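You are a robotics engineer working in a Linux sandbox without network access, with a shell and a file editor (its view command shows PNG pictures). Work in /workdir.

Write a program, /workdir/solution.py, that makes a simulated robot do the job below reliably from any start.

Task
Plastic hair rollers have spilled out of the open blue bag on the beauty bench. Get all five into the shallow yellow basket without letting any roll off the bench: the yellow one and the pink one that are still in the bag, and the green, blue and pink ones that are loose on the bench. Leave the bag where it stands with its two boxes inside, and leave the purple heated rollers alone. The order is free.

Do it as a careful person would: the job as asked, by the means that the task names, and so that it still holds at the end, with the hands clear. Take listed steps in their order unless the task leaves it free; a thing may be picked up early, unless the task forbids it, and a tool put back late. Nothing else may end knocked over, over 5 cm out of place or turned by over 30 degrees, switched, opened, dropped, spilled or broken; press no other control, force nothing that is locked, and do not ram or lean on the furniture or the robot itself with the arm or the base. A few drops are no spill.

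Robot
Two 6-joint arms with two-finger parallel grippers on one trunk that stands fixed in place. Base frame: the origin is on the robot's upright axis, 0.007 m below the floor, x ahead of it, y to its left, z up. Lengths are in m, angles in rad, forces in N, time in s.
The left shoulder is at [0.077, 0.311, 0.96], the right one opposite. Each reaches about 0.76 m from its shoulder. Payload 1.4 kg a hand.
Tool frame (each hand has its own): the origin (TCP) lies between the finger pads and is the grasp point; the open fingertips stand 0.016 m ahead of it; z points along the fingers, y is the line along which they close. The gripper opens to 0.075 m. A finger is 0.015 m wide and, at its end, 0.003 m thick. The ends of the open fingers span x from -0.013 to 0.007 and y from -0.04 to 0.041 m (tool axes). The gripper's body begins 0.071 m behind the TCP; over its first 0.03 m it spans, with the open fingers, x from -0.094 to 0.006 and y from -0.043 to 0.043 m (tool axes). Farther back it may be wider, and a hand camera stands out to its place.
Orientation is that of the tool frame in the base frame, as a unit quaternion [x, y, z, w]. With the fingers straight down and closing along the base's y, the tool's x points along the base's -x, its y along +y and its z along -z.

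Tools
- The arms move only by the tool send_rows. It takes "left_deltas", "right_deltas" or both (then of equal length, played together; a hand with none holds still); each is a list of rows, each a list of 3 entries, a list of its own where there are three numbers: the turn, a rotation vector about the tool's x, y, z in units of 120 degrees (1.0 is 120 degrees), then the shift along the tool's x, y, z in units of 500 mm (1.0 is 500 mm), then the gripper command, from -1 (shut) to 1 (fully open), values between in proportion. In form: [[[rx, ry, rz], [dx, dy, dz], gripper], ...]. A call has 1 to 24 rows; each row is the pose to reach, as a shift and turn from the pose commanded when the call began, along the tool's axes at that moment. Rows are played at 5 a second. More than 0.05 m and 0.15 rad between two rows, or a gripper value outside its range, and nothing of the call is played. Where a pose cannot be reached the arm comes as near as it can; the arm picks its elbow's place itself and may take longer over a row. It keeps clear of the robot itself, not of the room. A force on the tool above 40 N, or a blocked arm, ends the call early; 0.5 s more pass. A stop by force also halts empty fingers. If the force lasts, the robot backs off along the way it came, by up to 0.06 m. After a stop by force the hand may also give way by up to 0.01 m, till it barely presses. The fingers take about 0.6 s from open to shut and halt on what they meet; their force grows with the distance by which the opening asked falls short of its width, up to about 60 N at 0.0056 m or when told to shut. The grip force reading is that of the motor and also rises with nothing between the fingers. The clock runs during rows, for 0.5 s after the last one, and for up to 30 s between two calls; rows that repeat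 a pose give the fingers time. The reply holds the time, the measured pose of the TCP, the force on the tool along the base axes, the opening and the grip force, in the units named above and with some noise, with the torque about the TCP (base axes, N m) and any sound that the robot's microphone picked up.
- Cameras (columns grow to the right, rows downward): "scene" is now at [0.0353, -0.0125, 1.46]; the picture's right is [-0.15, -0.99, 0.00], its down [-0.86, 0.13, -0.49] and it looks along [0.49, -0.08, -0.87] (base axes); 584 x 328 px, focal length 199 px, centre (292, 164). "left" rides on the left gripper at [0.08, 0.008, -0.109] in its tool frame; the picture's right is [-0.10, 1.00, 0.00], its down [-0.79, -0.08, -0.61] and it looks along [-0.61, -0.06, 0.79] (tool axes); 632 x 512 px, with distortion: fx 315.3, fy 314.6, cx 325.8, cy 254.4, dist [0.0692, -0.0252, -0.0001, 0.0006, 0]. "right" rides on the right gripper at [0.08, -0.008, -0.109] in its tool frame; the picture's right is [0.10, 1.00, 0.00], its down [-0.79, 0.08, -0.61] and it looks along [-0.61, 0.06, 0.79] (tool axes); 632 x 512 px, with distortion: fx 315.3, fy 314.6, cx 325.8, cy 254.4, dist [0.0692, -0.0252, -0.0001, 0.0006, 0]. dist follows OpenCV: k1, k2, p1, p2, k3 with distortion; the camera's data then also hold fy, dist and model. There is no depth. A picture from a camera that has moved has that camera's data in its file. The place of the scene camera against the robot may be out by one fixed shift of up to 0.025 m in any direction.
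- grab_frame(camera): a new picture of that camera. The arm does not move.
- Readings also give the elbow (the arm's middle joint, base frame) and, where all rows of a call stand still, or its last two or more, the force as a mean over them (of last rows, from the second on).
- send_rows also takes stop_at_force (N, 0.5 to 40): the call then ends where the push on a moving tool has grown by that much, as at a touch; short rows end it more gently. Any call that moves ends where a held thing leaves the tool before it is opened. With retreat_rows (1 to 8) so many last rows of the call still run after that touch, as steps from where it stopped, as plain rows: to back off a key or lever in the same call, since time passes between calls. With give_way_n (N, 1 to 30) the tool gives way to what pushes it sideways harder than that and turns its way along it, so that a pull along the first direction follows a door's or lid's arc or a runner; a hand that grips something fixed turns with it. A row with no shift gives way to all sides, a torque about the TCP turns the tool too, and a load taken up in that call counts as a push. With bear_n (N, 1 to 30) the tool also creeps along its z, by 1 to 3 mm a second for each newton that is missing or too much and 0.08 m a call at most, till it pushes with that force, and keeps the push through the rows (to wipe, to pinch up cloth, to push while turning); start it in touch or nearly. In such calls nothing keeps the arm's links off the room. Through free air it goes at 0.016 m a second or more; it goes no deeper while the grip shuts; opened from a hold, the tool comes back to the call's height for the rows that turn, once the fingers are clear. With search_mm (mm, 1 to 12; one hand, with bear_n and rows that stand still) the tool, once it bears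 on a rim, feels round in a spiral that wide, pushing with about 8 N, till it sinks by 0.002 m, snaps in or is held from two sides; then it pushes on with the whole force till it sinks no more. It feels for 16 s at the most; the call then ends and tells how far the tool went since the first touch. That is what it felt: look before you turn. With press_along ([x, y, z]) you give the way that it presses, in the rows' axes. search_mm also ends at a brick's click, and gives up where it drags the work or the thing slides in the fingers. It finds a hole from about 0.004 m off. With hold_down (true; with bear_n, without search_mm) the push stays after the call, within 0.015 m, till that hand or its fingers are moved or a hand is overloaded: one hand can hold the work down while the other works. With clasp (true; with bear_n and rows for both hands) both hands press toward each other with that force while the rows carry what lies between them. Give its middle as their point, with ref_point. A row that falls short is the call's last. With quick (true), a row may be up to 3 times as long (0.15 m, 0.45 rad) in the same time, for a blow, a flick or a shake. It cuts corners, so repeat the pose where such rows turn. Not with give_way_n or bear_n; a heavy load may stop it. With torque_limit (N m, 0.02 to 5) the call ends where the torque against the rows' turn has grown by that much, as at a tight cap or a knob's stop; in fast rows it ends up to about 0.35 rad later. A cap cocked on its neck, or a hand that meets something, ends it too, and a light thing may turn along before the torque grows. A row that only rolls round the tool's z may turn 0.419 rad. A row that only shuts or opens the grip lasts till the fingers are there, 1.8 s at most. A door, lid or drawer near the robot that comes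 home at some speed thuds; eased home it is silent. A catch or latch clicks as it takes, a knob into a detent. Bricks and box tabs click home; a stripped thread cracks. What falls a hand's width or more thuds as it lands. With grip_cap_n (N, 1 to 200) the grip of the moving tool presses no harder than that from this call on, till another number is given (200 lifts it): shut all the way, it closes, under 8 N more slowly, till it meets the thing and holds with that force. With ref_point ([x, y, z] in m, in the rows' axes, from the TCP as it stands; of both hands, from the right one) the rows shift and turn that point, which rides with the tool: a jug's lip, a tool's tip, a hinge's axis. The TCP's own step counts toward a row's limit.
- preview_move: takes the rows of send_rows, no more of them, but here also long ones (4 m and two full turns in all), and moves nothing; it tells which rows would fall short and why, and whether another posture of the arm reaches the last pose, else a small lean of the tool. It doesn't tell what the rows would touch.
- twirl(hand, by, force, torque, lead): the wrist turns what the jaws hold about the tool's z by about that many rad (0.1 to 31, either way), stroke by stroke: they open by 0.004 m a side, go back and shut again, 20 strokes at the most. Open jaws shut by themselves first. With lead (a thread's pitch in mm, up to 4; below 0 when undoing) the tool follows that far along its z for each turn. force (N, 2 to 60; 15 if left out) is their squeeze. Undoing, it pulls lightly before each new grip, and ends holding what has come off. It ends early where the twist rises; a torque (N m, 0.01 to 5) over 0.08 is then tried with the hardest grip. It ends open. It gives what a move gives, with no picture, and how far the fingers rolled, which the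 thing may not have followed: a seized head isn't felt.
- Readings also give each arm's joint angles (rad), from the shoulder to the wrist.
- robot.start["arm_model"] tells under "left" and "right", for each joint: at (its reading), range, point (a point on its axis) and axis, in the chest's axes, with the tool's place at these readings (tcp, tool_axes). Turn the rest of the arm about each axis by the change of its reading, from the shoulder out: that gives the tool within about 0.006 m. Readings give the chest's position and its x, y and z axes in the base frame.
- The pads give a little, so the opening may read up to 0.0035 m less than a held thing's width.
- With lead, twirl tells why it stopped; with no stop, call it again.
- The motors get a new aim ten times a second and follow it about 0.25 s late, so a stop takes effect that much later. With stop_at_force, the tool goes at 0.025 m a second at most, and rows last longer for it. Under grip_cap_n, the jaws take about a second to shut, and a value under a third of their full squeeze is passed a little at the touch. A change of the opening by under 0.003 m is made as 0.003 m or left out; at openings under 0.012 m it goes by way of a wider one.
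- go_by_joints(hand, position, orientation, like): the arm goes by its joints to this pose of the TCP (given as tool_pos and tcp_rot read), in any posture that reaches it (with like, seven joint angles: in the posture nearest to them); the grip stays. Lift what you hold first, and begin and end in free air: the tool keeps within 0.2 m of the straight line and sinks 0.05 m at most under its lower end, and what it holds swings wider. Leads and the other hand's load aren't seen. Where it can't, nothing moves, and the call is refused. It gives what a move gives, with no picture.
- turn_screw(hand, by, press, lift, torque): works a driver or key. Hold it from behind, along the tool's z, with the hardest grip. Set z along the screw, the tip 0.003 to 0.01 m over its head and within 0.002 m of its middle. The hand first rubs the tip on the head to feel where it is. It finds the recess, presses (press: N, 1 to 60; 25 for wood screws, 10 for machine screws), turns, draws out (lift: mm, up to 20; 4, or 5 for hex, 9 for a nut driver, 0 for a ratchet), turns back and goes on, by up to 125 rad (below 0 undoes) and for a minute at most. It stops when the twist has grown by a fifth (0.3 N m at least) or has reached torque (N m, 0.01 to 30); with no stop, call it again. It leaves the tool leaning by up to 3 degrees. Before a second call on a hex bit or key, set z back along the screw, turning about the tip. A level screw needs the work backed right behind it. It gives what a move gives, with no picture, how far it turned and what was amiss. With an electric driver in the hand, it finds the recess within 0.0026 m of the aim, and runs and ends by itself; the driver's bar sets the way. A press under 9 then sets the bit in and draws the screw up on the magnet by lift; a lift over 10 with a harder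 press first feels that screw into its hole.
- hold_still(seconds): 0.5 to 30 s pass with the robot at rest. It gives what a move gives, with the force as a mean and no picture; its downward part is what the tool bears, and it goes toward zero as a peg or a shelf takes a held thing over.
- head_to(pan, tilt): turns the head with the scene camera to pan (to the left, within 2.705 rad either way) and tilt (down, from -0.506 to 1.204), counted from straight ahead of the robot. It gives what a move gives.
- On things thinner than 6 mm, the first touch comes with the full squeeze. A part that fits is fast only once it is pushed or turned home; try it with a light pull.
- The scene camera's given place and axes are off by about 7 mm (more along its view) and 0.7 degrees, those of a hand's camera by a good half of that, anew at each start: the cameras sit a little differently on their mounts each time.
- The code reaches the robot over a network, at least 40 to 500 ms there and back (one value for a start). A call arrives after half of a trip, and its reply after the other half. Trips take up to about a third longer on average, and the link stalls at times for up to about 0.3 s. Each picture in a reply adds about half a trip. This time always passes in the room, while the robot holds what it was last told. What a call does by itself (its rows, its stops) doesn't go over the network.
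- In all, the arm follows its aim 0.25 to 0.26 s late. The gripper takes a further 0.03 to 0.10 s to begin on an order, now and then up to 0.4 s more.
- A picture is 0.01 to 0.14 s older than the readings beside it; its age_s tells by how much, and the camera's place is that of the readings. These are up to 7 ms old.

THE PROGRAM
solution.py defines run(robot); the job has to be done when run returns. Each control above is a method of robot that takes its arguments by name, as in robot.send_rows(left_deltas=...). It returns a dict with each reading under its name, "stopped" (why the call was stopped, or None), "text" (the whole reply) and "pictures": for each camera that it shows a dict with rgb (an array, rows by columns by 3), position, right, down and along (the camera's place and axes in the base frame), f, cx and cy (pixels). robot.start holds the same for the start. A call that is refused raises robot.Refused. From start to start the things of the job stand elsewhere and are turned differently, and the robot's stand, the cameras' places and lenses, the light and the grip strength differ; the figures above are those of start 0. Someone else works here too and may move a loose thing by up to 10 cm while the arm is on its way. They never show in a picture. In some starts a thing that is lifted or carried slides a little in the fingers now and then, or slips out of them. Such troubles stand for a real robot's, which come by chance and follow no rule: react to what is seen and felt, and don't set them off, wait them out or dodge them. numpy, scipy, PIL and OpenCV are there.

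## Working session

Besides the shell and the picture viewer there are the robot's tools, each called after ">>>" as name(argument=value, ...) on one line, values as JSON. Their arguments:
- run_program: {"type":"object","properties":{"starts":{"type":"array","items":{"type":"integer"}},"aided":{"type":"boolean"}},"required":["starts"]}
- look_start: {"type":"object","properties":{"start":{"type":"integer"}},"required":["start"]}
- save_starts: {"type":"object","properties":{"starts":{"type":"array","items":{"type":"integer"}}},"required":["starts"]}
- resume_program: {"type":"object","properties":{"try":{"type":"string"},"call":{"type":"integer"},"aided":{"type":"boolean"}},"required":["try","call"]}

Start 0 reads:
time_s: 0.0
left_tool_pos: [0.2661, 0.4558, 1.0267]
left_tcp_rot: [-0.002, 1.0, 0.003, 0.002]
left_contact_force: [0.4, 0.0, 0.1]
left_wrist_torque: [0.0, 0.03, 0.0]
left_width: 0.0749
left_finger_force: 0.1
left_joint angles: [-0.555, 0.094, 0.0, 1.539, 1.501, 1.576, -0.552]
left_elbow: [0.098, 0.324, 1.2229]
right_tool_pos: [0.2866, -0.1648, 1.0281]
right_tcp_rot: [-0.003, 1.0, 0.0, -0.008]
right_contact_force: [0.4, 0.1, -0.3]
right_wrist_torque: [0.0, 0.01, -0.01]
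right_width: 0.0749
right_finger_force: 0.1
right_joint angles: [0.459, 0.145, 0.0, 1.482, 1.531, 1.564, 0.454]
right_elbow: [0.112, -0.2739, 1.2212]
chest position: [-0.0001, -0.0001, 0.9601]
chest axes: [[1.0, 0.0, 0.0], [0.0, 1.0, 0.0], [0.0, 0.0, 1.0]]
head pan, tilt: [-0.154, 1.058]
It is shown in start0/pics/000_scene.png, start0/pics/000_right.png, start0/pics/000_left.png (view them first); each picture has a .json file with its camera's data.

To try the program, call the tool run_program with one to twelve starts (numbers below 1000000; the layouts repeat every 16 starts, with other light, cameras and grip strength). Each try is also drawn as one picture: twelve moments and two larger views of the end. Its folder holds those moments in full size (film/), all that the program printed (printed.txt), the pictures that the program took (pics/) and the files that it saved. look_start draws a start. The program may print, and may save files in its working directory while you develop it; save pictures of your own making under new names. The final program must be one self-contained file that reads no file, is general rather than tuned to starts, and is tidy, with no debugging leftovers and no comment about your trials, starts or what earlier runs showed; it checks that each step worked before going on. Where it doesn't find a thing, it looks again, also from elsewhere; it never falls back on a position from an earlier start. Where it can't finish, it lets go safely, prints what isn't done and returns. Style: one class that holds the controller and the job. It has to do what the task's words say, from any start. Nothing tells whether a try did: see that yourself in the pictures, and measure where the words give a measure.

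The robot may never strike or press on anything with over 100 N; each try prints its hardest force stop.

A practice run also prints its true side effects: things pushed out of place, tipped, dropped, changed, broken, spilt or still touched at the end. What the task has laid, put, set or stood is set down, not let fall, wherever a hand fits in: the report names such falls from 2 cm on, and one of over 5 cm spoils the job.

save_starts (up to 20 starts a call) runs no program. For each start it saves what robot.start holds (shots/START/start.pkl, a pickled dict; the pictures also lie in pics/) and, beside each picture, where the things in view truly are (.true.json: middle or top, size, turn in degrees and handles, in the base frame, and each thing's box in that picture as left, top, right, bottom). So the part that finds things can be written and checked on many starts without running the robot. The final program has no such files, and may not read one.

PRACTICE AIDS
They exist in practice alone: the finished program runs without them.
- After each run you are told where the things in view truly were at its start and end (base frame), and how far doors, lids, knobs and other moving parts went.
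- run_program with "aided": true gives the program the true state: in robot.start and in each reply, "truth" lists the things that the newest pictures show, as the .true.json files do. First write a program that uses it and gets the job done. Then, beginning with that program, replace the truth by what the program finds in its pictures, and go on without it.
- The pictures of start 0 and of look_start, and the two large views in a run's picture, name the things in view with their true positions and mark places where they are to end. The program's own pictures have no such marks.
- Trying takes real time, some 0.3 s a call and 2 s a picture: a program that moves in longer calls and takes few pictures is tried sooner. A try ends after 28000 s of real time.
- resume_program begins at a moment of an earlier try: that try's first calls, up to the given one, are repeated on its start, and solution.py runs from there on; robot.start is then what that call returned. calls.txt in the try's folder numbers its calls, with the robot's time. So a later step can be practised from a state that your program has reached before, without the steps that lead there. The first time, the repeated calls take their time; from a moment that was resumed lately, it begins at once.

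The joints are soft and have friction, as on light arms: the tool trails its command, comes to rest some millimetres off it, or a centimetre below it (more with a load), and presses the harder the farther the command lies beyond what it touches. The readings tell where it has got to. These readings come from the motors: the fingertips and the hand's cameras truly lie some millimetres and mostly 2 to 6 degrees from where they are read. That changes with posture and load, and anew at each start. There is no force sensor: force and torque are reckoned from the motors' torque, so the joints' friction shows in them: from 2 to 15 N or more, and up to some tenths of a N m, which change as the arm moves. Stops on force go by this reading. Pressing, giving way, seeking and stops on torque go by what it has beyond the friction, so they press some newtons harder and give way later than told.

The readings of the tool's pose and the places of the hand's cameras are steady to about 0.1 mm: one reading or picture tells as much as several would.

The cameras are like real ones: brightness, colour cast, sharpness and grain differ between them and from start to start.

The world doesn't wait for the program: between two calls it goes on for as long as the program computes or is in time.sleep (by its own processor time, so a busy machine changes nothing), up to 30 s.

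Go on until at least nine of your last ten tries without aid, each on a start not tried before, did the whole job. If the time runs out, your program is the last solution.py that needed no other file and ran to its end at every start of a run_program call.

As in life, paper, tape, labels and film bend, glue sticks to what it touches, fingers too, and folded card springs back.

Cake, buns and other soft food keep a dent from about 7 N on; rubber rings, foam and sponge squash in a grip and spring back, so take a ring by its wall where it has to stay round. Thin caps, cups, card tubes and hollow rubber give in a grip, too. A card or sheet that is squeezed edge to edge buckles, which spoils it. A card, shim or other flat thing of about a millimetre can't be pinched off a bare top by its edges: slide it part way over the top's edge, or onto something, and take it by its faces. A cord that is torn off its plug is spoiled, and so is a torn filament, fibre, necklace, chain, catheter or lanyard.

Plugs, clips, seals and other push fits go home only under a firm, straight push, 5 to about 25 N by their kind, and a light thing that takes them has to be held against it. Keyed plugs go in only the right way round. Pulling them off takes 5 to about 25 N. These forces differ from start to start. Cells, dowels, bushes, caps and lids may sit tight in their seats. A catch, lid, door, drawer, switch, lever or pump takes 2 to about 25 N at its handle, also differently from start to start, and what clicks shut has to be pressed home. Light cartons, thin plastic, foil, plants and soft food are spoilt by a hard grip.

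```bash
cd /workdir && ls -laR . | head -50 && cat start0/pics/*.json; nproc; free -g; python3 -c "import cv2, numpy, scipy; print(cv2.__version__, numpy.__version__, scipy.__version__)"; pip list 2>/dev/null
```

```text
.:
total 16
drwxr-xr-x  4 agent agent 4096 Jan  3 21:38 .
drwxr-xr-x 22 root  root  4096 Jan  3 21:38 ..
drwxr-xr-x  2 agent agent 4096 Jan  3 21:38 pics
drwxr-xr-x  3 agent agent 4096 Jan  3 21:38 start0

./pics:
total 8
drwxr-xr-x 2 agent agent 4096 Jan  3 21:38 .
drwxr-xr-x 4 agent agent 4096 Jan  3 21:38 ..

./start0:
total 12
drwxr-xr-x 3 agent agent 4096 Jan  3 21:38 .
drwxr-xr-x 4 agent agent 4096 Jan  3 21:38 ..
drwxr-xr-x 2 agent agent 4096 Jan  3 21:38 pics

./start0/pics:
total 1092
drwxr-xr-x 2 agent agent   4096 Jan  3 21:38 .
drwxr-xr-x 3 agent agent   4096 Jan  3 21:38 ..
-rw-r--r-- 1 agent agent    276 Jan  1  1970 000_left.json
-rw-r--r-- 1 agent agent 428496 Jan  1  1970 000_left.png
-rw-r--r-- 1 agent agent    276 Jan  1  1970 000_right.json
-rw-r--r-- 1 agent agent 363646 Jan  1  1970 000_right.png
-rw-r--r-- 1 agent agent    197 Jan  1  1970 000_scene.json
-rw-r--r-- 1 agent agent 301214 Jan  1  1970 000_scene.png
{"position": [0.1851, 0.4625, 1.1358], "right": [0.0919, 0.9957, 0.0082], "down": [0.7861, -0.0776, 0.6132], "along": [0.6113, -0.05, -0.7899], "f": 315.3, "cx": 325.8, "cy": 254.4, "fy": 314.6, "dist": [0.0692, -0.0252, -0.0001, 0.0006, 0], "model": "radial", "age_s": 0.111}{"position": [0.2079, -0.1735, 1.139], "right": [-0.1047, 0.9945, 0.0019], "down": [0.7967, 0.0827, 0.5988], "along": [0.5954, 0.0642, -0.801], "f": 315.3, "cx": 325.8, "cy": 254.4, "fy": 314.6, "dist": [0.0692, -0.0252, -0.0001, 0.0006, 0], "model": "radial", "age_s": 0.105}{"position": [0.0353, -0.0125, 1.46], "right": [-0.1531, -0.9882, 0.0], "down":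 [-0.8609, 0.1334, -0.491], "along": [0.4852, -0.0752, -0.8712], "f": 198.7, "cx": 292.0, "cy": 164.0, "age_s": 0.109}2
               total        used        free      shared  buff/cache   available
Mem:               3           0           3           0           0           3
Swap:              0           0           0
4.12.0 2.3.5 1.16.1
```

View /workdir/start0/pics/000_scene.png

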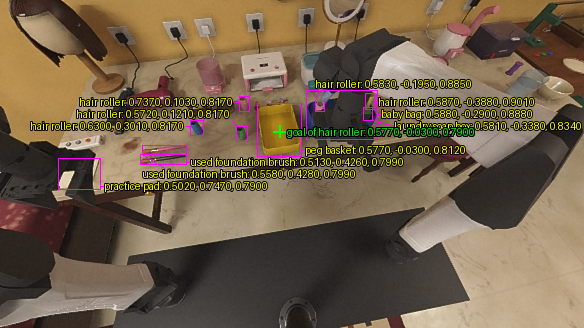

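View /workdir/start0/pics/000_right.png

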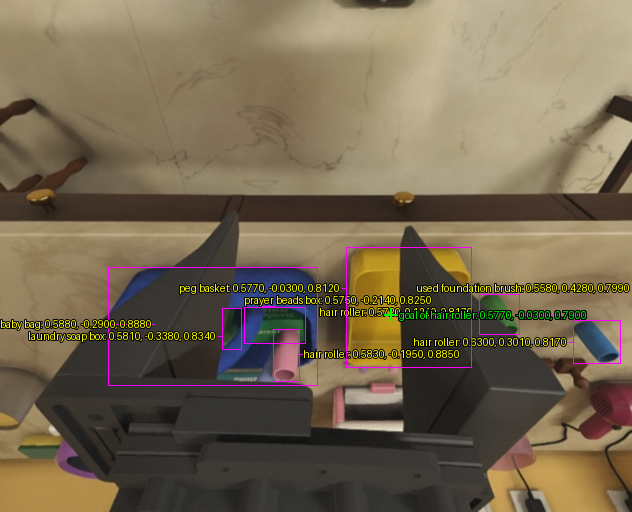

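View /workdir/start0/pics/000_left.png

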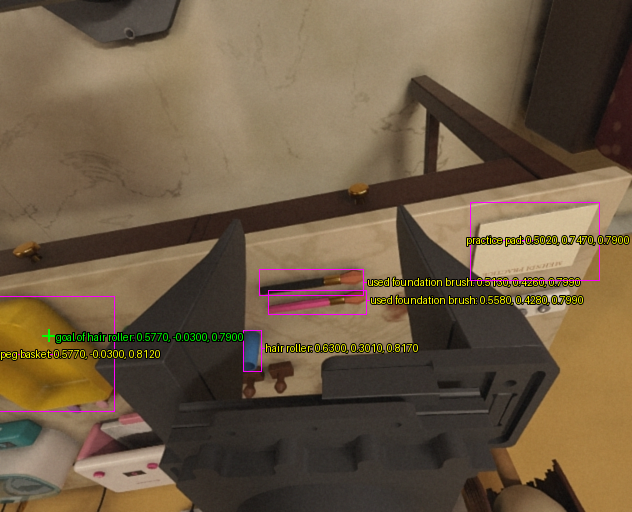

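>>> save_starts(starts=[0,1,2,3,4,5,6,7,8,9,10,11,12,13,14,15])

```text
shots/0: start.pkl, pics/000_scene.true.json, pics/000_right.true.json, pics/000_left.true.json
shots/1: start.pkl, pics/000_scene.true.json, pics/000_right.true.json, pics/000_left.true.json
shots/2: start.pkl, pics/000_scene.true.json, pics/000_right.true.json, pics/000_left.true.json
shots/3: start.pkl, pics/000_scene.true.json, pics/000_right.true.json, pics/000_left.true.json
shots/4: start.pkl, pics/000_scene.true.json, pics/000_right.true.json, pics/000_left.true.json
shots/5: start.pkl, pics/000_scene.true.json, pics/000_right.true.json, pics/000_left.true.json
shots/6: start.pkl, pics/000_scene.true.json, pics/000_right.true.json, pics/000_left.true.json
shots/7: start.pkl, pics/000_scene.true.json, pics/000_right.true.json, pics/000_left.true.json
shots/8: start.pkl, pics/000_scene.true.json, pics/000_right.true.json, pics/000_left.true.json
shots/9: start.pkl, pics/000_scene.true.json, pics/000_right.true.json, pics/000_left.true.json
shots/10: start.pkl, pics/000_scene.true.json, pics/000_right.true.json, pics/000_left.true.json
shots/11: start.pkl, pics/000_scene.true.json, pics/000_right.true.json, pics/000_left.true.json
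shots/12: start.pkl, pics/000_scene.true.json, pics/000_right.true.json, pics/000_left.true.json
shots/13: start.pkl, pics/000_scene.true.json, pics/000_right.true.json, pics/000_left.true.json
shots/14: start.pkl, pics/000_scene.true.json, pics/000_right.true.json, pics/000_left.true.json
shots/15: start.pkl, pics/000_scene.true.json, pics/000_right.true.json, pics/000_left.true.json
```

```bash
cd /workdir && ls -R shots/0; cat shots/0/pics/000_scene.true.json; echo; cat shots/0/pics/000_right.true.json; echo; python3 -c "
import pickle
s=pickle.load(open('shots/0/start.pkl','rb'))
for k,v in s.items():
    if k=='pictures':
        for c,p in v.items(): print(c,{a:(b if a!='rgb' else b.shape) for a,b in p.items()})
    else: print(k,repr(v))
"
```

```text
shots/0:
pics
start.pkl

shots/0/pics:
000_left.json
000_left.png
000_left.true.json
000_right.json
000_right.png
000_right.true.json
000_scene.json
000_scene.png
000_scene.true.json
{"time_s": 0.0, "things": [{"name": "hair roller", "centre": [0.572, 0.121, 0.817], "size": [0.032, 0.032, 0.06], "yaw": 50.0, "tilt": 0, "foot_top_z": [0.787, 0.847], "box": [236, 126, 247, 141]}, {"name": "peg basket", "top": [0.577, -0.03, 0.79], "size": [0.19, 0.12], "yaw": -178.0}, {"name": "hair roller", "centre": [0.737, 0.103, 0.817], "size": [0.032, 0.032, 0.06], "yaw": 101.0, "tilt": 0, "foot_top_z": [0.787, 0.847], "box": [239, 96, 249, 111]}, {"name": "hair roller", "centre": [0.63, 0.301, 0.817], "size": [0.032, 0.032, 0.06], "yaw": -119.0, "tilt": 0, "foot_top_z": [0.787, 0.847], "box": [190, 120, 203, 135]}, {"name": "hair roller", "centre": [0.583, -0.195, 0.885], "size": [0.032, 0.032, 0.06], "yaw": 92.0, "tilt": 0, "foot_top_z": [0.855, 0.915], "box": [315, 101, 324, 111]}, {"name": "hair roller", "centre": [0.587, -0.388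, 0.901], "size": [0.032, 0.032, 0.06], "yaw": 85.0, "tilt": 1, "foot_top_z": [0.871, 0.931], "box": [365, 93, 374, 109]}, {"name": "used foundation brush", "centre": [0.513, 0.426, 0.799], "size": [0.158, 0.024, 0.024], "yaw": 92.0, "tilt": 9, "foot_top_z": [0.785, 0.813], "box": [140, 154, 186, 164]}, {"name": "prayer beads box", "centre": [0.575, -0.214, 0.825], "size": [0.08, 0.05, 0.06], "yaw": 93.0, "tilt": 0, "foot_top_z": [0.795, 0.855]}, {"name": "baby bag", "centre": [0.588, -0.29, 0.888], "size": [0.27, 0.15, 0.202], "yaw": 92.0, "tilt": 0, "foot_top_z": [0.787, 0.989], "box": [306, 90, 377, 139]}, {"name": "used foundation brush", "centre": [0.558, 0.428, 0.799], "size": [0.158, 0.024, 0.024], "yaw": 92.0, "tilt": 9, "foot_top_z": [0.785, 0.813], "box": [142, 145, 186, 154]}, {"name": "peg basket", "centre": [0.577, -0.03, 0.812], "size": [0.22, 0.15, 0.05], "yaw": -178.0, "tilt": 0, "foot_top_z": [0.787, 0.837], "box": [257, 103, 301, 156]}, {"name": "laundry soap box", "centre": [0.581, -0.338, 0.834], "size": [0.13, 0.06, 0.075], "yaw": 85.0, "tilt": 1, "foot_top_z": [0.796, 0.872], "box": [363, 107, 372, 120]}, {"name": "practice pad", "centre": [0.502, 0.747, 0.79], "size": [0.15, 0.11, 0.006], "yaw": -88.0, "tilt": 0, "foot_top_z": [0.787, 0.793], "box": [58, 158, 100, 189]}]}
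{"time_s": 0.0, "things": [{"name": "hair roller", "centre": [0.572, 0.121, 0.817], "size": [0.032, 0.032, 0.06], "yaw": 50.0, "tilt": 0, "foot_top_z": [0.787, 0.847], "box": [479, 294, 519, 334]}, {"name": "peg basket", "top": [0.577, -0.03, 0.79], "size": [0.19, 0.12], "yaw": -178.0}, {"name": "hair roller", "centre": [0.737, 0.103, 0.817], "size": [0.032, 0.032, 0.06], "yaw": 101.0, "tilt": 0, "foot_top_z": [0.787, 0.847]}, {"name": "hair roller", "centre": [0.63, 0.301, 0.817], "size": [0.032, 0.032, 0.06], "yaw": -119.0, "tilt": 0, "foot_top_z": [0.787, 0.847], "box": [573, 320, 620, 363]}, {"name": "hair roller", "centre": [0.583, -0.195, 0.885], "size": [0.032, 0.032, 0.06], "yaw": 92.0, "tilt": 0, "foot_top_z": [0.855, 0.915], "box": [273, 329, 299, 381]}, {"name": "hair roller", "centre": [0.587, -0.388, 0.901], "size": [0.032, 0.032, 0.06], "yaw": 85.0, "tilt": 1, "foot_top_z": [0.871, 0.931]}, {"name": "used foundation brush", "centre": [0.513, 0.426, 0.799], "size": [0.158, 0.024, 0.024], "yaw": 92.0, "tilt": 9, "foot_top_z": [0.785, 0.813]}, {"name": "prayer beads box", "centre": [0.575, -0.214, 0.825], "size": [0.08, 0.05, 0.06], "yaw": 93.0, "tilt": 0, "foot_top_z": [0.795, 0.855], "box": [244, 307, 305, 343]}, {"name": "baby bag", "centre": [0.588, -0.29, 0.888], "size": [0.27, 0.15, 0.202], "yaw": 92.0, "tilt": 0, "foot_top_z": [0.787, 0.989], "box": [108, 267, 317, 385]}, {"name": "used foundation brush", "centre": [0.558, 0.428, 0.799], "size": [0.158, 0.024, 0.024], "yaw": 92.0, "tilt": 9, "foot_top_z": [0.785, 0.813], "box": [638, 299, 654, 308]}, {"name": "peg basket", "centre": [0.577, -0.03, 0.812], "size": [0.22, 0.15, 0.05], "yaw": -178.0, "tilt": 0, "foot_top_z": [0.787, 0.837], "box": [346, 247, 471, 367]}, {"name": "laundry soap box", "centre":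 [0.581, -0.338, 0.834], "size": [0.13, 0.06, 0.075], "yaw": 85.0, "tilt": 1, "foot_top_z": [0.796, 0.872], "box": [222, 308, 241, 349]}, {"name": "practice pad", "centre": [0.502, 0.747, 0.79], "size": [0.15, 0.11, 0.006], "yaw": -88.0, "tilt": 0, "foot_top_z": [0.787, 0.793]}]}
stopped None
text 'time_s: 0.0\nleft_tool_pos: [0.2661, 0.4558, 1.0267]\nleft_tcp_rot: [-0.002, 1.0, 0.003, 0.002]\nleft_contact_force: [0.4, 0.0, 0.1]\nleft_wrist_torque: [0.0, 0.03, 0.0]\nleft_width: 0.0749\nleft_finger_force: 0.1\nleft_joint angles: [-0.555, 0.094, 0.0, 1.539, 1.501, 1.576, -0.552]\nleft_elbow: [0.098, 0.324, 1.2229]\nright_tool_pos: [0.2866, -0.1648, 1.0281]\nright_tcp_rot: [-0.003, 1.0, 0.0, -0.008]\nright_contact_force: [0.4, 0.1, -0.3]\nright_wrist_torque: [0.0, 0.01, -0.01]\nright_width: 0.0749\nright_finger_force: 0.1\nright_joint angles: [0.459, 0.145, 0.0, 1.482, 1.531, 1.564, 0.454]\nright_elbow: [0.112, -0.2739, 1.2212]\nchest position: [-0.0001, -0.0001, 0.9601]\nchest axes: [[1.0, 0.0, 0.0], [0.0, 1.0, 0.0], [0.0, 0.0, 1.0]]\nhead pan, tilt: [-0.154, 1.058]'
time_s 0.0
left_tool_pos [0.2661, 0.4558, 1.0267]
left_tcp_rot [-0.002, 1.0, 0.003, 0.002]
left_contact_force [0.4, 0.0, 0.1]
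left_wrist_torque [0.0, 0.03, 0.0]
left_width 0.0749
left_finger_force 0.1
left_joint angles [-0.555, 0.094, 0.0, 1.539, 1.501, 1.576, -0.552]
left_elbow [0.098, 0.324, 1.2229]
right_tool_pos [0.2866, -0.1648, 1.0281]
right_tcp_rot [-0.003, 1.0, 0.0, -0.008]
right_contact_force [0.4, 0.1, -0.3]
right_wrist_torque [0.0, 0.01, -0.01]
right_width 0.0749
right_finger_force 0.1
right_joint angles [0.459, 0.145, 0.0, 1.482, 1.531, 1.564, 0.454]
right_elbow [0.112, -0.2739, 1.2212]
chest position [-0.0001, -0.0001, 0.9601]
chest axes [[1.0, 0.0, 0.0], [0.0, 1.0, 0.0], [0.0, 0.0, 1.0]]
head pan, tilt [-0.154, 1.058]
scene {'position': array([ 0.0353, -0.0125,  1.46  ]), 'right': array([-0.1531, -0.9882,  0.    ]), 'down': array([-0.8609,  0.1334, -0.491 ]), 'along': array([ 0.4852, -0.0752, -0.8712]), 'f': 198.7, 'cx': 292.0, 'cy': 164.0, 'age_s': 0.109, 'rgb': (328, 584, 3)}
right {'position': array([ 0.2079, -0.1735,  1.139 ]), 'right': array([-0.1047,  0.9945,  0.0019]), 'down': array([0.7967, 0.0827, 0.5988]), 'along': array([ 0.5954,  0.0642, -0.801 ]), 'f': 315.3, 'cx': 325.8, 'cy': 254.4, 'fy': 314.6, 'dist': array([ 0.0692, -0.0252, -0.0001,  0.0006,  0.    ]), 'model': 'radial', 'age_s': 0.105, 'rgb': (512, 632, 3)}
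left {'position': array([0.1851, 0.4625, 1.1358]), 'right': array([0.0919, 0.9957, 0.0082]), 'down': array([ 0.7861, -0.0776,  0.6132]), 'along': array([ 0.6113, -0.05  , -0.7899]), 'f': 315.3, 'cx': 325.8, 'cy': 254.4, 'fy': 314.6, 'dist': array([ 0.0692, -0.0252, -0.0001,  0.0006,  0.    ]), 'model': 'radial', 'age_s': 0.111, 'rgb': (512, 632, 3)}
arm_model {'left': {'at': [-0.55536, 0.09425, 0.0, 1.54025, 1.50063, 1.57586, -0.551], 'range': [[-2.58309, 3.01942], [-1.53589, 2.05949], [0.0, 0.0], [0.03491, 3.05433], [-1.53589, 1.53589], [0.03491, 3.10669], [-2.05949, 2.05949]], 'point': [[0.06, 0.3, -0.0409], [0.077, 0.3105, 0.0], [0.077, 0.3105, 0.0], [0.0981, 0.3236, 0.2628], [0.3091, 0.4545, 0.3071], [0.3431, 0.4756, 0.2334], [0.3096, 0.4551, 0.1978]], 'axis': [[0.0, 0.0, -1.0], [-0.5272, 0.8497, 0.0], [0.0, 0.0, 0.0], [-0.5272, 0.8497, 0.0], [-0.5272, 0.8497, 0.0], [0.8497, 0.5272, 0.0065], [-0.0028, -0.0078, 1.0]], 'slides': [False, False, False, False, False, False, False], 'tcp': [0.266, 0.4559, 0.0667], 'tool_axes': [[-1.0, -0.0044, -0.0029], [-0.0044, 1.0, 0.0077], [0.0028, 0.0078, -1.0]]}, 'right': {'at': [0.45937, 0.14486, 0.0, 1.48144, 1.52996, 1.56347, 0.45344], 'range': [[-2.58309, 3.01942], [-1.53589, 2.05949], [0.0, 0.0], [0.03491, 3.05433], [-1.53589, 1.53589], [0.03491, 3.10669], [-2.05949, 2.05949]], 'point': [[0.06, -0.3, -0.0409], [0.0779, -0.2911, 0.0], [0.0779, -0.2911, 0.0], [0.1121, -0.2742, 0.2612], [0.3343, -0.1643, 0.3075], [0.3688, -0.1473, 0.233], [0.3328, -0.1648, 0.1983]], 'axis': [[0.0, 0.0, 1.0], [-0.4434, 0.8963, 0.0], [0.0, 0.0, 0.0], [-0.4434, 0.8963, 0.0], [-0.4434, 0.8963, 0.0], [-0.8962, -0.4434, 0.0147], [-0.0164, 0.0, -0.9999]], 'slides': [False, False, False, False, False, False, False], 'tcp': [0.2866, -0.165, 0.068], 'tool_axes':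 [[-0.9998, -0.006, 0.0164], [-0.006, 1.0, 0.0001], [-0.0164, 0.0, -0.9999]]}}
```

```bash
cd /workdir && python3 -c "
import json,pickle
for i in range(16):
    print('== start',i)
    s=pickle.load(open(f'shots/{i}/start.pkl','rb'))
    print(s['left_tool_pos'],s['right_tool_pos'],[v for k,v in s.items() if 'head' in k or 'chest pos' in k], s['pictures']['scene']['f'],s['pictures']['scene']['rgb'].shape,s['pictures']['left']['f'])
    seen={}
    for c in ['scene','left','right']:
        d=json.load(open(f'shots/{i}/pics/000_{c}.true.json'))
        L=d if isinstance(d,list) else d.get('things',d)
        for t in L:
            t={k:v for k,v in t.items() if k!='box'}
            seen[json.dumps(t)]=1
    for k in sorted(seen): print('  ',k)
" | cut -c1-260 | head -120
```

```text
== start 0
[0.2661, 0.4558, 1.0267] [0.2866, -0.1648, 1.0281] [[-0.0001, -0.0001, 0.9601], [-0.154, 1.058]] 198.7 (328, 584, 3) 315.3
   {"name": "baby bag", "centre": [0.588, -0.29, 0.888], "size": [0.27, 0.15, 0.202], "yaw": 92.0, "tilt": 0, "foot_top_z": [0.787, 0.989]}
   {"name": "hair roller", "centre": [0.572, 0.121, 0.817], "size": [0.032, 0.032, 0.06], "yaw": 50.0, "tilt": 0, "foot_top_z": [0.787, 0.847]}
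   {"name": "hair roller", "centre": [0.583, -0.195, 0.885], "size": [0.032, 0.032, 0.06], "yaw": 92.0, "tilt": 0, "foot_top_z": [0.855, 0.915]}
   {"name": "hair roller", "centre": [0.587, -0.388, 0.901], "size": [0.032, 0.032, 0.06], "yaw": 85.0, "tilt": 1, "foot_top_z": [0.871, 0.931]}
   {"name": "hair roller", "centre": [0.63, 0.301, 0.817], "size": [0.032, 0.032, 0.06], "yaw": -119.0, "tilt": 0, "foot_top_z": [0.787, 0.847]}
   {"name": "hair roller", "centre": [0.737, 0.103, 0.817], "size": [0.032, 0.032, 0.06], "yaw": 101.0, "tilt": 0, "foot_top_z": [0.787, 0.847]}
   {"name": "laundry soap box", "centre": [0.581, -0.338, 0.834], "size": [0.13, 0.06, 0.075], "yaw": 85.0, "tilt": 1, "foot_top_z": [0.796, 0.872]}
   {"name": "peg basket", "centre": [0.577, -0.03, 0.812], "size": [0.22, 0.15, 0.05], "yaw": -178.0, "tilt": 0, "foot_top_z": [0.787, 0.837]}
   {"name": "peg basket", "top": [0.577, -0.03, 0.79], "size": [0.19, 0.12], "yaw": -178.0}
   {"name": "practice pad", "centre": [0.502, 0.747, 0.79], "size": [0.15, 0.11, 0.006], "yaw": -88.0, "tilt": 0, "foot_top_z": [0.787, 0.793]}
   {"name": "prayer beads box", "centre": [0.575, -0.214, 0.825], "size": [0.08, 0.05, 0.06], "yaw": 93.0, "tilt": 0, "foot_top_z": [0.795, 0.855]}
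   {"name": "used foundation brush", "centre": [0.513, 0.426, 0.799], "size": [0.158, 0.024, 0.024], "yaw": 92.0, "tilt": 9, "foot_top_z": [0.785, 0.813]}
   {"name": "used foundation brush", "centre": [0.558, 0.428, 0.799], "size": [0.158, 0.024, 0.024], "yaw": 92.0, "tilt": 9, "foot_top_z": [0.785, 0.813]}
== start 1
[0.3024, 0.2521, 1.0141] [0.2743, -0.0444, 1.015] [[0.0001, 0.0001, 0.9599], [0.269, 0.983]] 243.0 (328, 584, 3) 315.3
   {"name": "baby bag", "centre": [0.509, -0.141, 0.875], "size": [0.27, 0.15, 0.202], "yaw": 94.0, "tilt": 0, "foot_top_z": [0.774, 0.976]}
   {"name": "beauty bench second drawer", "centre": [0.552, 0.134, 0.664], "handles": [[0.359, 0.122, 0.683]], "moves": "slides", "axis": [-1.0, -0.06, 0.0], "now": 0.0, "shut_open": [0.0, 0.311]}
   {"name": "dish of henna paste", "centre": [0.654, 0.339, 0.784], "size": [0.08, 0.08, 0.02], "yaw": 94.0, "tilt": 0, "foot_top_z": [0.774, 0.794]}
   {"name": "gel nail on its stand", "centre": [0.643, 0.198, 0.79], "size": [0.034, 0.034, 0.033], "yaw": 94.0, "tilt": 0, "foot_top_z": [0.774, 0.807]}
   {"name": "gel nail on its stand", "centre": [0.646, 0.143, 0.79], "size": [0.034, 0.034, 0.033], "yaw": 94.0, "tilt": 0, "foot_top_z": [0.774, 0.807]}
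   {"name": "hair roller", "centre": [0.41, 0.346, 0.804], "size": [0.032, 0.032, 0.06], "yaw": 78.0, "tilt": 0, "foot_top_z": [0.774, 0.834]}
   {"name": "hair roller", "centre": [0.441, 0.403, 0.804], "size": [0.032, 0.032, 0.06], "yaw": -171.0, "tilt": 0, "foot_top_z": [0.774, 0.834]}
   {"name": "hair roller", "centre": [0.502, -0.047, 0.872], "size": [0.032, 0.032, 0.06], "yaw": 94.0, "tilt": 0, "foot_top_z": [0.842, 0.902]}
   {"name": "hair roller", "centre": [0.51, -0.239, 0.888], "size": [0.032, 0.032, 0.06], "yaw": 87.0, "tilt": 1, "foot_top_z": [0.857, 0.918]}
   {"name": "hair roller", "centre": [0.539, 0.301, 0.804], "size": [0.032, 0.032, 0.06], "yaw": -84.0, "tilt": 0, "foot_top_z": [0.774, 0.834]}
   {"name": "laundry soap box", "centre": [0.503, -0.19, 0.82], "size": [0.13, 0.06, 0.075], "yaw": 87.0, "tilt": 1, "foot_top_z": [0.782, 0.859]}
   {"name": "peg basket", "centre": [0.469, 0.14, 0.799], "size": [0.22, 0.15, 0.05], "yaw": 16.0, "tilt": 0, "foot_top_z": [0.774, 0.824]}
   {"name": "peg basket", "top": [0.469, 0.14, 0.777], "size": [0.19, 0.12], "yaw": 16.0}
   {"name": "prayer beads box", "centre": [0.494, -0.065, 0.812], "size": [0.08, 0.05, 0.06], "yaw": 94.0, "tilt": 0, "foot_top_z": [0.782, 0.842]}
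   {"name": "used foundation brush", "centre": [0.416, 0.573, 0.785], "size": [0.158, 0.024, 0.024], "yaw": 94.0, "tilt": 9, "foot_top_z": [0.771, 0.799]}
   {"name": "used foundation brush", "centre": [0.461, 0.576, 0.785], "size": [0.158, 0.024, 0.024], "yaw": 94.0, "tilt": 9, "foot_top_z": [0.771, 0.799]}
== start 2
[0.2217, 0.5029, 1.0174] [0.2633, -0.068, 1.0188] [[0.0, 0.0001, 0.96], [0.077, 0.894]] 200.7 (328, 584, 3) 315.3
   {"name": "baby bag", "centre": [0.519, -0.165, 0.879], "size": [0.27, 0.15, 0.202], "yaw": 90.0, "tilt": 0, "foot_top_z": [0.778, 0.98]}
   {"name": "hair roller", "centre": [0.442, 0.347, 0.808], "size": [0.032, 0.032, 0.06], "yaw": 46.0, "tilt": 0, "foot_top_z": [0.778, 0.838]}
   {"name": "hair roller", "centre": [0.515, -0.262, 0.891], "size": [0.032, 0.032, 0.06], "yaw": 83.0, "tilt": 1, "foot_top_z": [0.861, 0.922]}
   {"name": "hair roller", "centre": [0.517, -0.07, 0.876], "size": [0.032, 0.032, 0.06], "yaw": 91.0, "tilt": 0, "foot_top_z": [0.846, 0.906]}
   {"name": "hair roller", "centre": [0.535, 0.205, 0.808], "size": [0.032, 0.032, 0.06], "yaw": -90.0, "tilt": 0, "foot_top_z": [0.778, 0.838]}
   {"name": "hair roller", "centre": [0.607, 0.416, 0.808], "size": [0.032, 0.032, 0.06], "yaw": 114.0, "tilt": 0, "foot_top_z": [0.778, 0.838]}
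   {"name": "laundry soap box", "centre": [0.51, -0.213, 0.824], "size": [0.13, 0.06, 0.075], "yaw": 83.0, "tilt": 1, "foot_top_z": [0.786, 0.863]}
   {"name": "peg basket", "centre": [0.517, 0.073, 0.803], "size": [0.22, 0.15, 0.05], "yaw": 2.0, "tilt": 0, "foot_top_z": [0.778, 0.828]}
   {"name": "peg basket", "top": [0.517, 0.073, 0.781], "size": [0.19, 0.12], "yaw": 2.0}
   {"name": "prayer beads box", "centre": [0.508, -0.088, 0.816], "size": [0.08, 0.05, 0.06], "yaw": 91.0, "tilt": 0, "foot_top_z": [0.786, 0.846]}
   {"name": "used foundation brush", "centre": [0.467, 0.554, 0.789], "size": [0.158, 0.024, 0.024], "yaw": 90.0, "tilt": 9, "foot_top_z": [0.775, 0.803]}
   {"name": "used foundation brush", "centre": [0.512, 0.554, 0.789], "size": [0.158, 0.024, 0.024], "yaw": 90.0, "tilt": 9, "foot_top_z": [0.775, 0.803]}
== start 3
[0.2925, 0.1569, 1.0151] [0.2636, -0.0723, 1.0153] [[0.0, -0.0, 0.9598], [0.188, 1.145]] 229.7 (328, 584, 3) 315.3
   {"name": "baby bag", "centre": [0.499, -0.223, 0.875], "size": [0.27, 0.15, 0.202], "yaw": 92.0, "tilt": 0, "foot_top_z": [0.774, 0.976]}
   {"name": "beauty bench second drawer", "centre": [0.553, 0.051, 0.664], "handles": [[0.359, 0.046, 0.683]], "moves": "slides", "axis": [-1.0, -0.03, 0.0], "now": 0.0, "shut_open": [0.0, 0.311]}
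   {"name": "dish of henna paste", "centre": [0.662, 0.252, 0.784], "size": [0.08, 0.08, 0.02], "yaw": 92.0, "tilt": 0, "foot_top_z": [0.774, 0.794]}
   {"name": "gel nail on its stand", "centre": [0.646, 0.111, 0.79], "size": [0.034, 0.034, 0.033], "yaw": 92.0, "tilt": 0, "foot_top_z": [0.774, 0.807]}
   {"name": "gel nail on its stand", "centre": [0.647, 0.056, 0.79], "size": [0.034, 0.034, 0.033], "yaw": 92.0, "tilt": 0, "foot_top_z": [0.774, 0.807]}
   {"name": "hair roller", "centre": [0.381, 0.223, 0.804], "size": [0.032, 0.032, 0.06], "yaw": 129.0, "tilt": 0, "foot_top_z": [0.774, 0.834]}
   {"name": "hair roller", "centre": [0.472, 0.236, 0.804], "size": [0.032, 0.032, 0.06], "yaw": 94.0, "tilt": 0, "foot_top_z": [0.774, 0.834]}
   {"name": "hair roller", "centre": [0.496, -0.128, 0.872], "size": [0.032, 0.032, 0.06], "yaw": 92.0, "tilt": 0, "foot_top_z": [0.842, 0.902]}
   {"name": "hair roller", "centre": [0.497, -0.32, 0.888], "size": [0.032, 0.032, 0.06], "yaw": 84.0, "tilt": 1, "foot_top_z": [0.858, 0.918]}
   {"name": "hair roller", "centre": [0.541, 0.36, 0.804], "size": [0.032, 0.032, 0.06], "yaw": -119.0, "tilt": 0, "foot_top_z": [0.774, 0.834]}
   {"name": "laundry soap box", "centre": [0.492, -0.271, 0.821], "size": [0.13, 0.06, 0.075], "yaw": 84.0, "tilt": 1, "foot_top_z": [0.782, 0.859]}
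   {"name": "peg basket", "centre": [0.432, 0.05, 0.799], "size": [0.22, 0.15, 0.05], "yaw": -93.0, "tilt": 0, "foot_top_z": [0.774, 0.824]}
   {"name": "peg basket", "top": [0.432, 0.05, 0.777], "size": [0.19, 0.12], "yaw": -93.0}
   {"name": "prayer beads box", "centre": [0.487, -0.146, 0.812], "size": [0.08, 0.05, 0.06], "yaw": 92.0, "tilt": 0, "foot_top_z": [0.782, 0.842]}
   {"name": "used foundation brush", "centre": [0.434, 0.495, 0.786], "size": [0.158, 0.024, 0.024], "yaw": 92.0, "tilt": 9, "foot_top_z": [0.772, 0.8]}
== start 4
[0.2305, 0.4966, 1.0187] [0.2577, -0.0857, 1.0207] [[0.0001, 0.0002, 0.9601], [-0.257, 1.025]] 198.3 (328, 584, 3) 315.3
   {"name": "baby bag", "centre": [0.514, -0.168, 0.88], "size": [0.27, 0.15, 0.202], "yaw": 97.0, "tilt": 0, "foot_top_z": [0.779, 0.981]}
   {"name": "border henna block", "centre": [0.616, 0.463, 0.805], "size": [0.044, 0.032, 0.052], "yaw": 97.0, "tilt": 0, "foot_top_z": [0.779, 0.831]}
   {"name": "hair roller", "centre": [0.416, 0.202, 0.809], "size": [0.032, 0.032, 0.06], "yaw": -17.0, "tilt": 0, "foot_top_z": [0.779, 0.839]}
   {"name": "hair roller", "centre": [0.477, 0.29, 0.809], "size": [0.032, 0.032, 0.06], "yaw": -23.0, "tilt": 0, "foot_top_z": [0.779, 0.839]}
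   {"name": "hair roller", "centre": [0.502, -0.074, 0.877], "size": [0.032, 0.032, 0.06], "yaw": 97.0, "tilt": 0, "foot_top_z": [0.847, 0.907]}
   {"name": "hair roller", "centre": [0.521, -0.266, 0.893], "size": [0.032, 0.032, 0.06], "yaw": 90.0, "tilt": 1, "foot_top_z": [0.862, 0.923]}
   {"name": "hair roller", "centre": [0.564, 0.288, 0.809], "size": [0.032, 0.032, 0.06], "yaw": 94.0, "tilt": 0, "foot_top_z": [0.779, 0.839]}
   {"name": "laundry soap box", "centre": [0.511, -0.217, 0.825], "size": [0.13, 0.06, 0.075], "yaw": 90.0, "tilt": 1, "foot_top_z": [0.787, 0.864]}
   {"name": "peg basket", "centre": [0.483, 0.09, 0.804], "size": [0.22, 0.15, 0.05], "yaw": -173.0, "tilt": 0, "foot_top_z": [0.779, 0.829]}
   {"name": "peg basket", "top": [0.483, 0.09, 0.782], "size": [0.19, 0.12], "yaw": -173.0}
   {"name": "prayer beads box", "centre": [0.495, -0.093, 0.817], "size": [0.08, 0.05, 0.06], "yaw": 97.0, "tilt": 0, "foot_top_z": [0.787, 0.847]}
   {"name": "used foundation brush", "centre": [0.383, 0.54, 0.79], "size": [0.158, 0.024, 0.024], "yaw": 97.0, "tilt": 9, "foot_top_z": [0.776, 0.804]}
   {"name": "used foundation brush", "centre": [0.428, 0.545, 0.79], "size": [0.158, 0.024, 0.024], "yaw": 97.0, "tilt": 9, "foot_top_z": [0.776, 0.804]}
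== start 5
[0.2531, 0.4758, 1.023] [0.2616, -0.0724, 1.0244] [[-0.0001, -0.0002, 0.9597], [-0.286, 0.848]] 236.0 (328, 584, 3) 315.3
   {"name": "baby bag", "centre": [0.567, -0.246, 0.885], "size": [0.27, 0.15, 0.202], "yaw": 85.0, "tilt": 0, "foot_top_z": [0.784, 0.986]}
   {"name": "hair roller", "centre": [0.569, 0.181, 0.814], "size": [0.032, 0.032, 0.06], "yaw": -176.0, "tilt": 0, "foot_top_z": [0.784, 0.844]}
   {"name": "hair roller", "centre": [0.573, 0.259, 0.814], "size": [0.032, 0.032, 0.06], "yaw": -58.0, "tilt": 0, "foot_top_z": [0.784, 0.844]}
   {"name": "hair roller", "centre": [0.574, -0.152, 0.882], "size": [0.032, 0.032, 0.06], "yaw": 86.0, "tilt": 0, "foot_top_z": [0.852, 0.912]}
   {"name": "hair roller", "centre": [0.687, 0.235, 0.814], "size": [0.032, 0.032, 0.06], "yaw": -90.0, "tilt": 0, "foot_top_z": [0.784, 0.844]}
   {"name": "laundry soap box", "centre": [0.555, -0.294, 0.83], "size": [0.13, 0.06, 0.075], "yaw": 78.0, "tilt": 1, "foot_top_z": [0.792, 0.869]}
   {"name": "peg basket", "centre": [0.573, 0.04, 0.809], "size": [0.22, 0.15, 0.05], "yaw": -9.0, "tilt": 0, "foot_top_z": [0.784, 0.834]}
   {"name": "peg basket", "top": [0.573, 0.04, 0.787], "size": [0.19, 0.12], "yaw": -9.0}
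   {"name": "prayer beads box", "centre": [0.564, -0.169, 0.822], "size": [0.08, 0.05, 0.06], "yaw": 86.0, "tilt": 0, "foot_top_z": [0.792, 0.852]}
   {"name": "used foundation brush", "centre": [0.578, 0.474, 0.795], "size": [0.158, 0.024, 0.024], "yaw": 85.0, "tilt": 9, "foot_top_z": [0.781, 0.809]}
   {"name": "used foundation brush", "centre": [0.623, 0.47, 0.795], "size": [0.158, 0.024, 0.024], "yaw": 85.0, "tilt": 9, "foot_top_z": [0.781, 0.809]}
== start 6
[0.2786, 0.1831, 1.031] [0.3059, -0.3024, 0.8843] [[-0.0001, 0.0, 0.9601], [-0.188, 0.89]] 255.5 (328, 584, 3) 315.3
   {"name": "baby bag", "centre": [0.552, -0.23, 0.891], "size": [0.27, 0.15, 0.202], "yaw": 94.0, "tilt": 0, "foot_top_z": [0.79, 0.992]}
   {"name": "beauty bench third drawer", "centre": [0.633, -0.497, 0.68], "handles": [[0.44, -0.511, 0.699]], "moves": "slides", "axis": [-1.0, -0.07, 0.0], "now": 0.0, "shut_open": [0.0, 0.311]}
   {"name": "hair roller", "centre": [0.45, 0.289, 0.82], "size": [0.032, 0.032, 0.06], "yaw": -128.0, "tilt": 0, "foot_top_z": [0.79, 0.85]}
   {"name": "hair roller", "centre": [0.531, 0.147, 0.82], "size": [0.032, 0.032, 0.06], "yaw": 9.0, "tilt": 0, "foot_top_z": [0.79, 0.85]}
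   {"name": "hair roller", "centre": [0.544, -0.135, 0.888], "size": [0.032, 0.032, 0.06], "yaw": 94.0, "tilt": 0, "foot_top_z": [0.858, 0.918]}
   {"name": "hair roller", "centre": [0.546, 0.26, 0.82], "size": [0.032, 0.032, 0.06], "yaw": 31.0, "tilt": 0, "foot_top_z": [0.79, 0.85]}
   {"name": "hair roller", "centre": [0.555, -0.327, 0.904], "size": [0.032, 0.032, 0.06], "yaw": 87.0, "tilt": 1, "foot_top_z": [0.873, 0.934]}
   {"name": "laundry soap box", "centre": [0.547, -0.278, 0.836], "size": [0.13, 0.06, 0.075], "yaw": 87.0, "tilt": 1, "foot_top_z": [0.798, 0.875]}
   {"name": "peg basket", "centre": [0.546, 0.014, 0.815], "size": [0.22, 0.15, 0.05], "yaw": 3.0, "tilt": 0, "foot_top_z": [0.79, 0.84]}
   {"name": "peg basket", "top": [0.546, 0.014, 0.793], "size": [0.19, 0.12], "yaw": 3.0}
   {"name": "prayer beads box", "centre": [0.537, -0.154, 0.828], "size": [0.08, 0.05, 0.06], "yaw": 95.0, "tilt": 0, "foot_top_z": [0.798, 0.858]}
   {"name": "tarnished bangle", "centre": [0.732, -0.417, 0.8], "size": [0.068, 0.068, 0.02], "yaw": 94.0, "tilt": 0, "foot_top_z": [0.79, 0.81]}
   {"name": "used foundation brush", "centre": [0.453, 0.484, 0.801], "size": [0.158, 0.024, 0.024], "yaw": 94.0, "tilt": 9, "foot_top_z": [0.787, 0.815]}
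   {"name": "used foundation brush", "centre": [0.498, 0.487, 0.801], "size": [0.158, 0.024, 0.024], "yaw": 94.0, "tilt": 9, "foot_top_z": [0.787, 0.815]}
== start 7
[0.2411, 0.4844, 1.0144] [0.2659, -0.0596, 1.015] [[-0.0001, -0.0, 0.96], [-0.044, 1.084]] 237.4 (328, 584, 3) 315.3
   {"name": "baby bag", "centre": [0.494, -0.226, 0.875], "size": [0.27, 0.15, 0.202], "yaw": 87.0, "tilt": 0, "foot_top_z": [0.774, 0.976]}
   {"name": "hair roller", "centre": [0.47, 0.306, 0.804], "size": [0.032, 0.032, 0.06], "yaw": -19.0, "tilt": 0, "foot_top_z": [0.774, 0.834]}
   {"name": "hair roller", "centre": [0.484, -0.322, 0.888], "size": [0.032, 0.032, 0.06], "yaw": 80.0, "tilt": 1, "foot_top_z": [0.858, 0.918]}
   {"name": "hair roller", "centre": [0.499, -0.131, 0.872], "size": [0.032, 0.032, 0.06], "yaw": 87.0, "tilt": 0, "foot_top_z": [0.842, 0.902]}
   {"name": "hair roller", "centre": [0.568, 0.262, 0.804], "size": [0.032, 0.032, 0.06], "yaw": 7.0, "tilt": 0, "foot_top_z": [0.774, 0.834]}
   {"name": "hair roller", "centre": [0.582, 0.194, 0.804], "size": [0.032, 0.032, 0.06], "yaw": 83.0, "tilt": 0, "foot_top_z": [0.774, 0.834]}
   {"name": "laundry soap box", "centre": [0.483, -0.273, 0.821], "size": [0.13, 0.06, 0.075], "yaw": 80.0, "tilt": 1, "foot_top_z": [0.783, 0.859]}
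   {"name": "peg basket", "centre": [0.475, 0.038, 0.799], "size": [0.22, 0.15, 0.05], "yaw": 167.0, "tilt": 0, "foot_top_z": [0.774, 0.824]}
   {"name": "peg basket", "top": [0.475, 0.038, 0.777], "size": [0.19, 0.12], "yaw": 167.0}
   {"name": "prayer beads box", "centre": [0.489, -0.148, 0.812], "size": [0.08, 0.05, 0.06], "yaw": 87.0, "tilt": 0, "foot_top_z": [0.782, 0.842]}Exception ignored on flushing sys.stdout:
BrokenPipeError: [Errno 32] Broken pipe
```

```bash
cd /workdir && mkdir -p dev && cat > dev/tr.py <<'E'
import json,pickle,sys
def truth(i):
    seen={}
    for c in ['scene','left','right']:
        d=json.load(open(f'/workdir/shots/{i}/pics/000_{c}.true.json'))
        for t in d['things']:
            t={k:v for k,v in t.items() if k!='box'}
            seen[json.dumps(t)]=t
    return [seen[k] for k in sorted(seen)]
def start(i): return pickle.load(open(f'/workdir/shots/{i}/start.pkl','rb'))
if __name__=='__main__':
  for i in range(16):
    s=start(i)
    print('== ',i,s['left_tool_pos'],s['right_tool_pos'],s['left_tcp_rot'],s['right_tcp_rot'],s['head pan, tilt'],s['pictures']['scene']['f'])
    for t in truth(i):
        if 'centre' in t and 'size' in t and 'box' not in t['name']: print('   ',t['name'],t['centre'],t['yaw'],t['tilt'], t['size'] if t['name'] not in('hair roller','baby bag','peg basket') else '')
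E
python3 dev/tr.py | sed -n '/==  8/,$p'
python3 -c "
from PIL import Image
for g in range(2):
    W=Image.new('RGB',(584*3,328*3))
    for k in range(8):
        W.paste(Image.open(f'shots/{g*8+k}/pics/000_scene.png'),((k%3)*584,(k//3)*328))
    W.save(f'dev/sc{g}.png')
"
```

```text
==  8 [0.2538, 0.4749, 1.0252] [0.2591, -0.0853, 1.0273] [-0.001, 1.0, 0.006, -0.001] [-0.001, 1.0, -0.001, 0.0] [0.215, 1.002] 261.7
    baby bag [0.617, -0.234, 0.887] 91.0 0 
    hair roller [0.558, 0.255, 0.816] -13.0 0 
    hair roller [0.596, 0.188, 0.816] 86.0 0 
    hair roller [0.614, -0.139, 0.884] 91.0 0 
    hair roller [0.614, -0.331, 0.9] 84.0 1 
    hair roller [0.674, 0.198, 0.816] 160.0 0 
    used foundation brush [0.559, 0.484, 0.798] 91.0 9 [0.158, 0.024, 0.024]
    used foundation brush [0.604, 0.485, 0.798] 91.0 9 [0.158, 0.024, 0.024]
==  9 [0.2954, 0.159, 1.0188] [0.264, -0.074, 1.0189] [0.0, 1.0, 0.002, 0.002] [0.0, 1.0, 0.001, 0.004] [0.056, 1.004] 197.8
    baby bag [0.596, -0.257, 0.879] 95.0 0 
    hair roller [0.439, 0.216, 0.808] -116.0 0 
    hair roller [0.534, 0.277, 0.808] 126.0 0 
    hair roller [0.586, -0.163, 0.876] 95.0 0 
    hair roller [0.606, 0.277, 0.808] 124.0 0 
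    peg basket [0.533, 0.002, 0.803] 173.0 0 
    used foundation brush [0.484, 0.454, 0.789] 95.0 9 [0.158, 0.024, 0.024]
    used foundation brush [0.529, 0.458, 0.789] 95.0 9 [0.158, 0.024, 0.024]
==  10 [0.2646, 0.4627, 1.0133] [0.2525, -0.1012, 1.0152] [-0.002, 1.0, 0.005, -0.001] [-0.001, 1.0, 0.004, 0.0] [-0.38, 0.878] 212.6
    baby bag [0.468, -0.27, 0.875] 86.0 0 
    hair roller [0.398, 0.202, 0.803] 55.0 0 
    hair roller [0.456, -0.367, 0.887] 78.0 1 
    hair roller [0.475, -0.176, 0.871] 86.0 0 
    hair roller [0.498, 0.138, 0.803] 115.0 0 
    hair roller [0.571, 0.195, 0.803] -57.0 0 
    peg basket [0.488, -0.011, 0.798] 175.0 0 
    used foundation brush [0.479, 0.45, 0.785] 85.0 9 [0.158, 0.024, 0.024]
    used foundation brush [0.524, 0.446, 0.785] 85.0 9 [0.158, 0.024, 0.024]
==  11 [0.2775, 0.187, 1.0168] [0.2658, -0.0576, 1.0183] [0.001, 1.0, 0.003, 0.002] [-0.001, 1.0, 0.005, -0.001] [0.129, 1.161] 213.0
    baby bag [0.491, -0.186, 0.877] 93.0 0 
    dish of henna paste [0.643, 0.292, 0.786] 93.0 0 [0.08, 0.08, 0.02]
    gel nail on its stand [0.63, 0.152, 0.793] 93.0 0 [0.034, 0.034, 0.033]
    gel nail on its stand [0.633, 0.097, 0.793] 93.0 0 [0.034, 0.034, 0.033]
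    gel nail on its stand [0.636, 0.042, 0.793] 93.0 0 [0.034, 0.034, 0.033]
    hair roller [0.362, 0.276, 0.806] -99.0 0 
    hair roller [0.43, 0.364, 0.806] -39.0 0 
    hair roller [0.45, 0.296, 0.806] -99.0 0 
    hair roller [0.485, -0.091, 0.874] 93.0 0 
    hair roller [0.491, -0.283, 0.89] 86.0 1 
    peg basket [0.446, 0.058, 0.801] -9.0 0 
    used foundation brush [0.41, 0.53, 0.788] 93.0 9 [0.158, 0.024, 0.024]
==  12 [0.24, 0.4881, 1.0229] [0.264, -0.0632, 1.0237] [0.0, 1.0, 0.006, -0.001] [-0.003, 1.0, 0.004, -0.001] [0.005, 0.859] 245.5
    baby bag [0.571, -0.197, 0.884] 89.0 0 
    hair roller [0.525, 0.261, 0.813] 90.0 0 
    hair roller [0.546, 0.195, 0.813] -137.0 0 
    hair roller [0.572, -0.102, 0.881] 89.0 0 
    hair roller [0.64, 0.346, 0.813] 138.0 0 
    peg basket [0.548, 0.036, 0.808] -4.0 0 
    used foundation brush [0.543, 0.523, 0.795] 89.0 9 [0.158, 0.024, 0.024]
    used foundation brush [0.588, 0.522, 0.795] 89.0 9 [0.158, 0.024, 0.024]
==  13 [0.2358, 0.4927, 1.0242] [0.3967, -0.3008, 0.8845] [-0.001, 1.0, 0.006, -0.001] [-0.001, 1.0, 0.003, 0.0] [0.26, 0.827] 232.1
    baby bag [0.612, -0.185, 0.885] 89.0 0 
    hair roller [0.553, 0.236, 0.814] 92.0 0 
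    hair roller [0.606, -0.282, 0.898] 82.0 1 
    hair roller [0.613, -0.09, 0.882] 89.0 0 
    hair roller [0.679, 0.299, 0.814] -180.0 0 
    hair roller [0.701, 0.346, 0.814] -167.0 0 
    peg basket [0.617, 0.075, 0.809] 179.0 0 
    tarnished bangle [0.774, -0.388, 0.794] 89.0 0 [0.068, 0.068, 0.02]
    used foundation brush [0.58, 0.534, 0.796] 89.0 9 [0.158, 0.024, 0.024]
==  14 [0.3022, 0.1436, 1.0136] [0.2641, -0.07, 1.0137] [0.001, 1.0, 0.003, 0.002] [-0.002, 1.0, 0.001, 0.003] [-0.08, 1.105] 227.2
    baby bag [0.487, -0.259, 0.873] 89.0 0 
    dish of henna paste [0.673, 0.207, 0.783] 89.0 0 [0.08, 0.08, 0.02]
    gel nail on its stand [0.647, -0.043, 0.789] 89.0 0 [0.034, 0.034, 0.033]
    gel nail on its stand [0.649, 0.012, 0.789] 89.0 0 [0.034, 0.034, 0.033]
    gel nail on its stand [0.65, 0.067, 0.789] 89.0 0 [0.034, 0.034, 0.033]
    hair roller [0.41, 0.303, 0.802] 56.0 0 
    hair roller [0.414, 0.196, 0.802] 76.0 0 
    hair roller [0.48, -0.356, 0.886] 82.0 1 
    hair roller [0.488, -0.164, 0.87] 89.0 0 
    hair roller [0.579, 0.263, 0.802] -124.0 0 
    peg basket [0.475, 0.048, 0.797] -26.0 0 
    used foundation brush [0.456, 0.461, 0.784] 89.0 9 [0.158, 0.024, 0.024]
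==  15 [0.2543, 0.4681, 1.0266] [0.2761, -0.0636, 1.0263] [-0.003, 1.0, 0.003, 0.001] [-0.001, 0.999, 0.031, 0.033] [0.154, 0.848] 240.2
    baby bag [0.58, -0.248, 0.887] 88.0 0 
    hair roller [0.493, 0.147, 0.815] -72.0 0 
    hair roller [0.572, -0.345, 0.899] 81.0 1 
    hair roller [0.583, -0.153, 0.883] 88.0 0 
    hair roller [0.599, 0.174, 0.815] -61.0 0 
    hair roller [0.64, 0.301, 0.815] 63.0 0 
    peg basket [0.556, 0.026, 0.81] 173.0 0 
    used foundation brush [0.564, 0.472, 0.797] 88.0 9 [0.158, 0.024, 0.024]
    used foundation brush [0.609, 0.47, 0.797] 88.0 9 [0.158, 0.024, 0.024]
```

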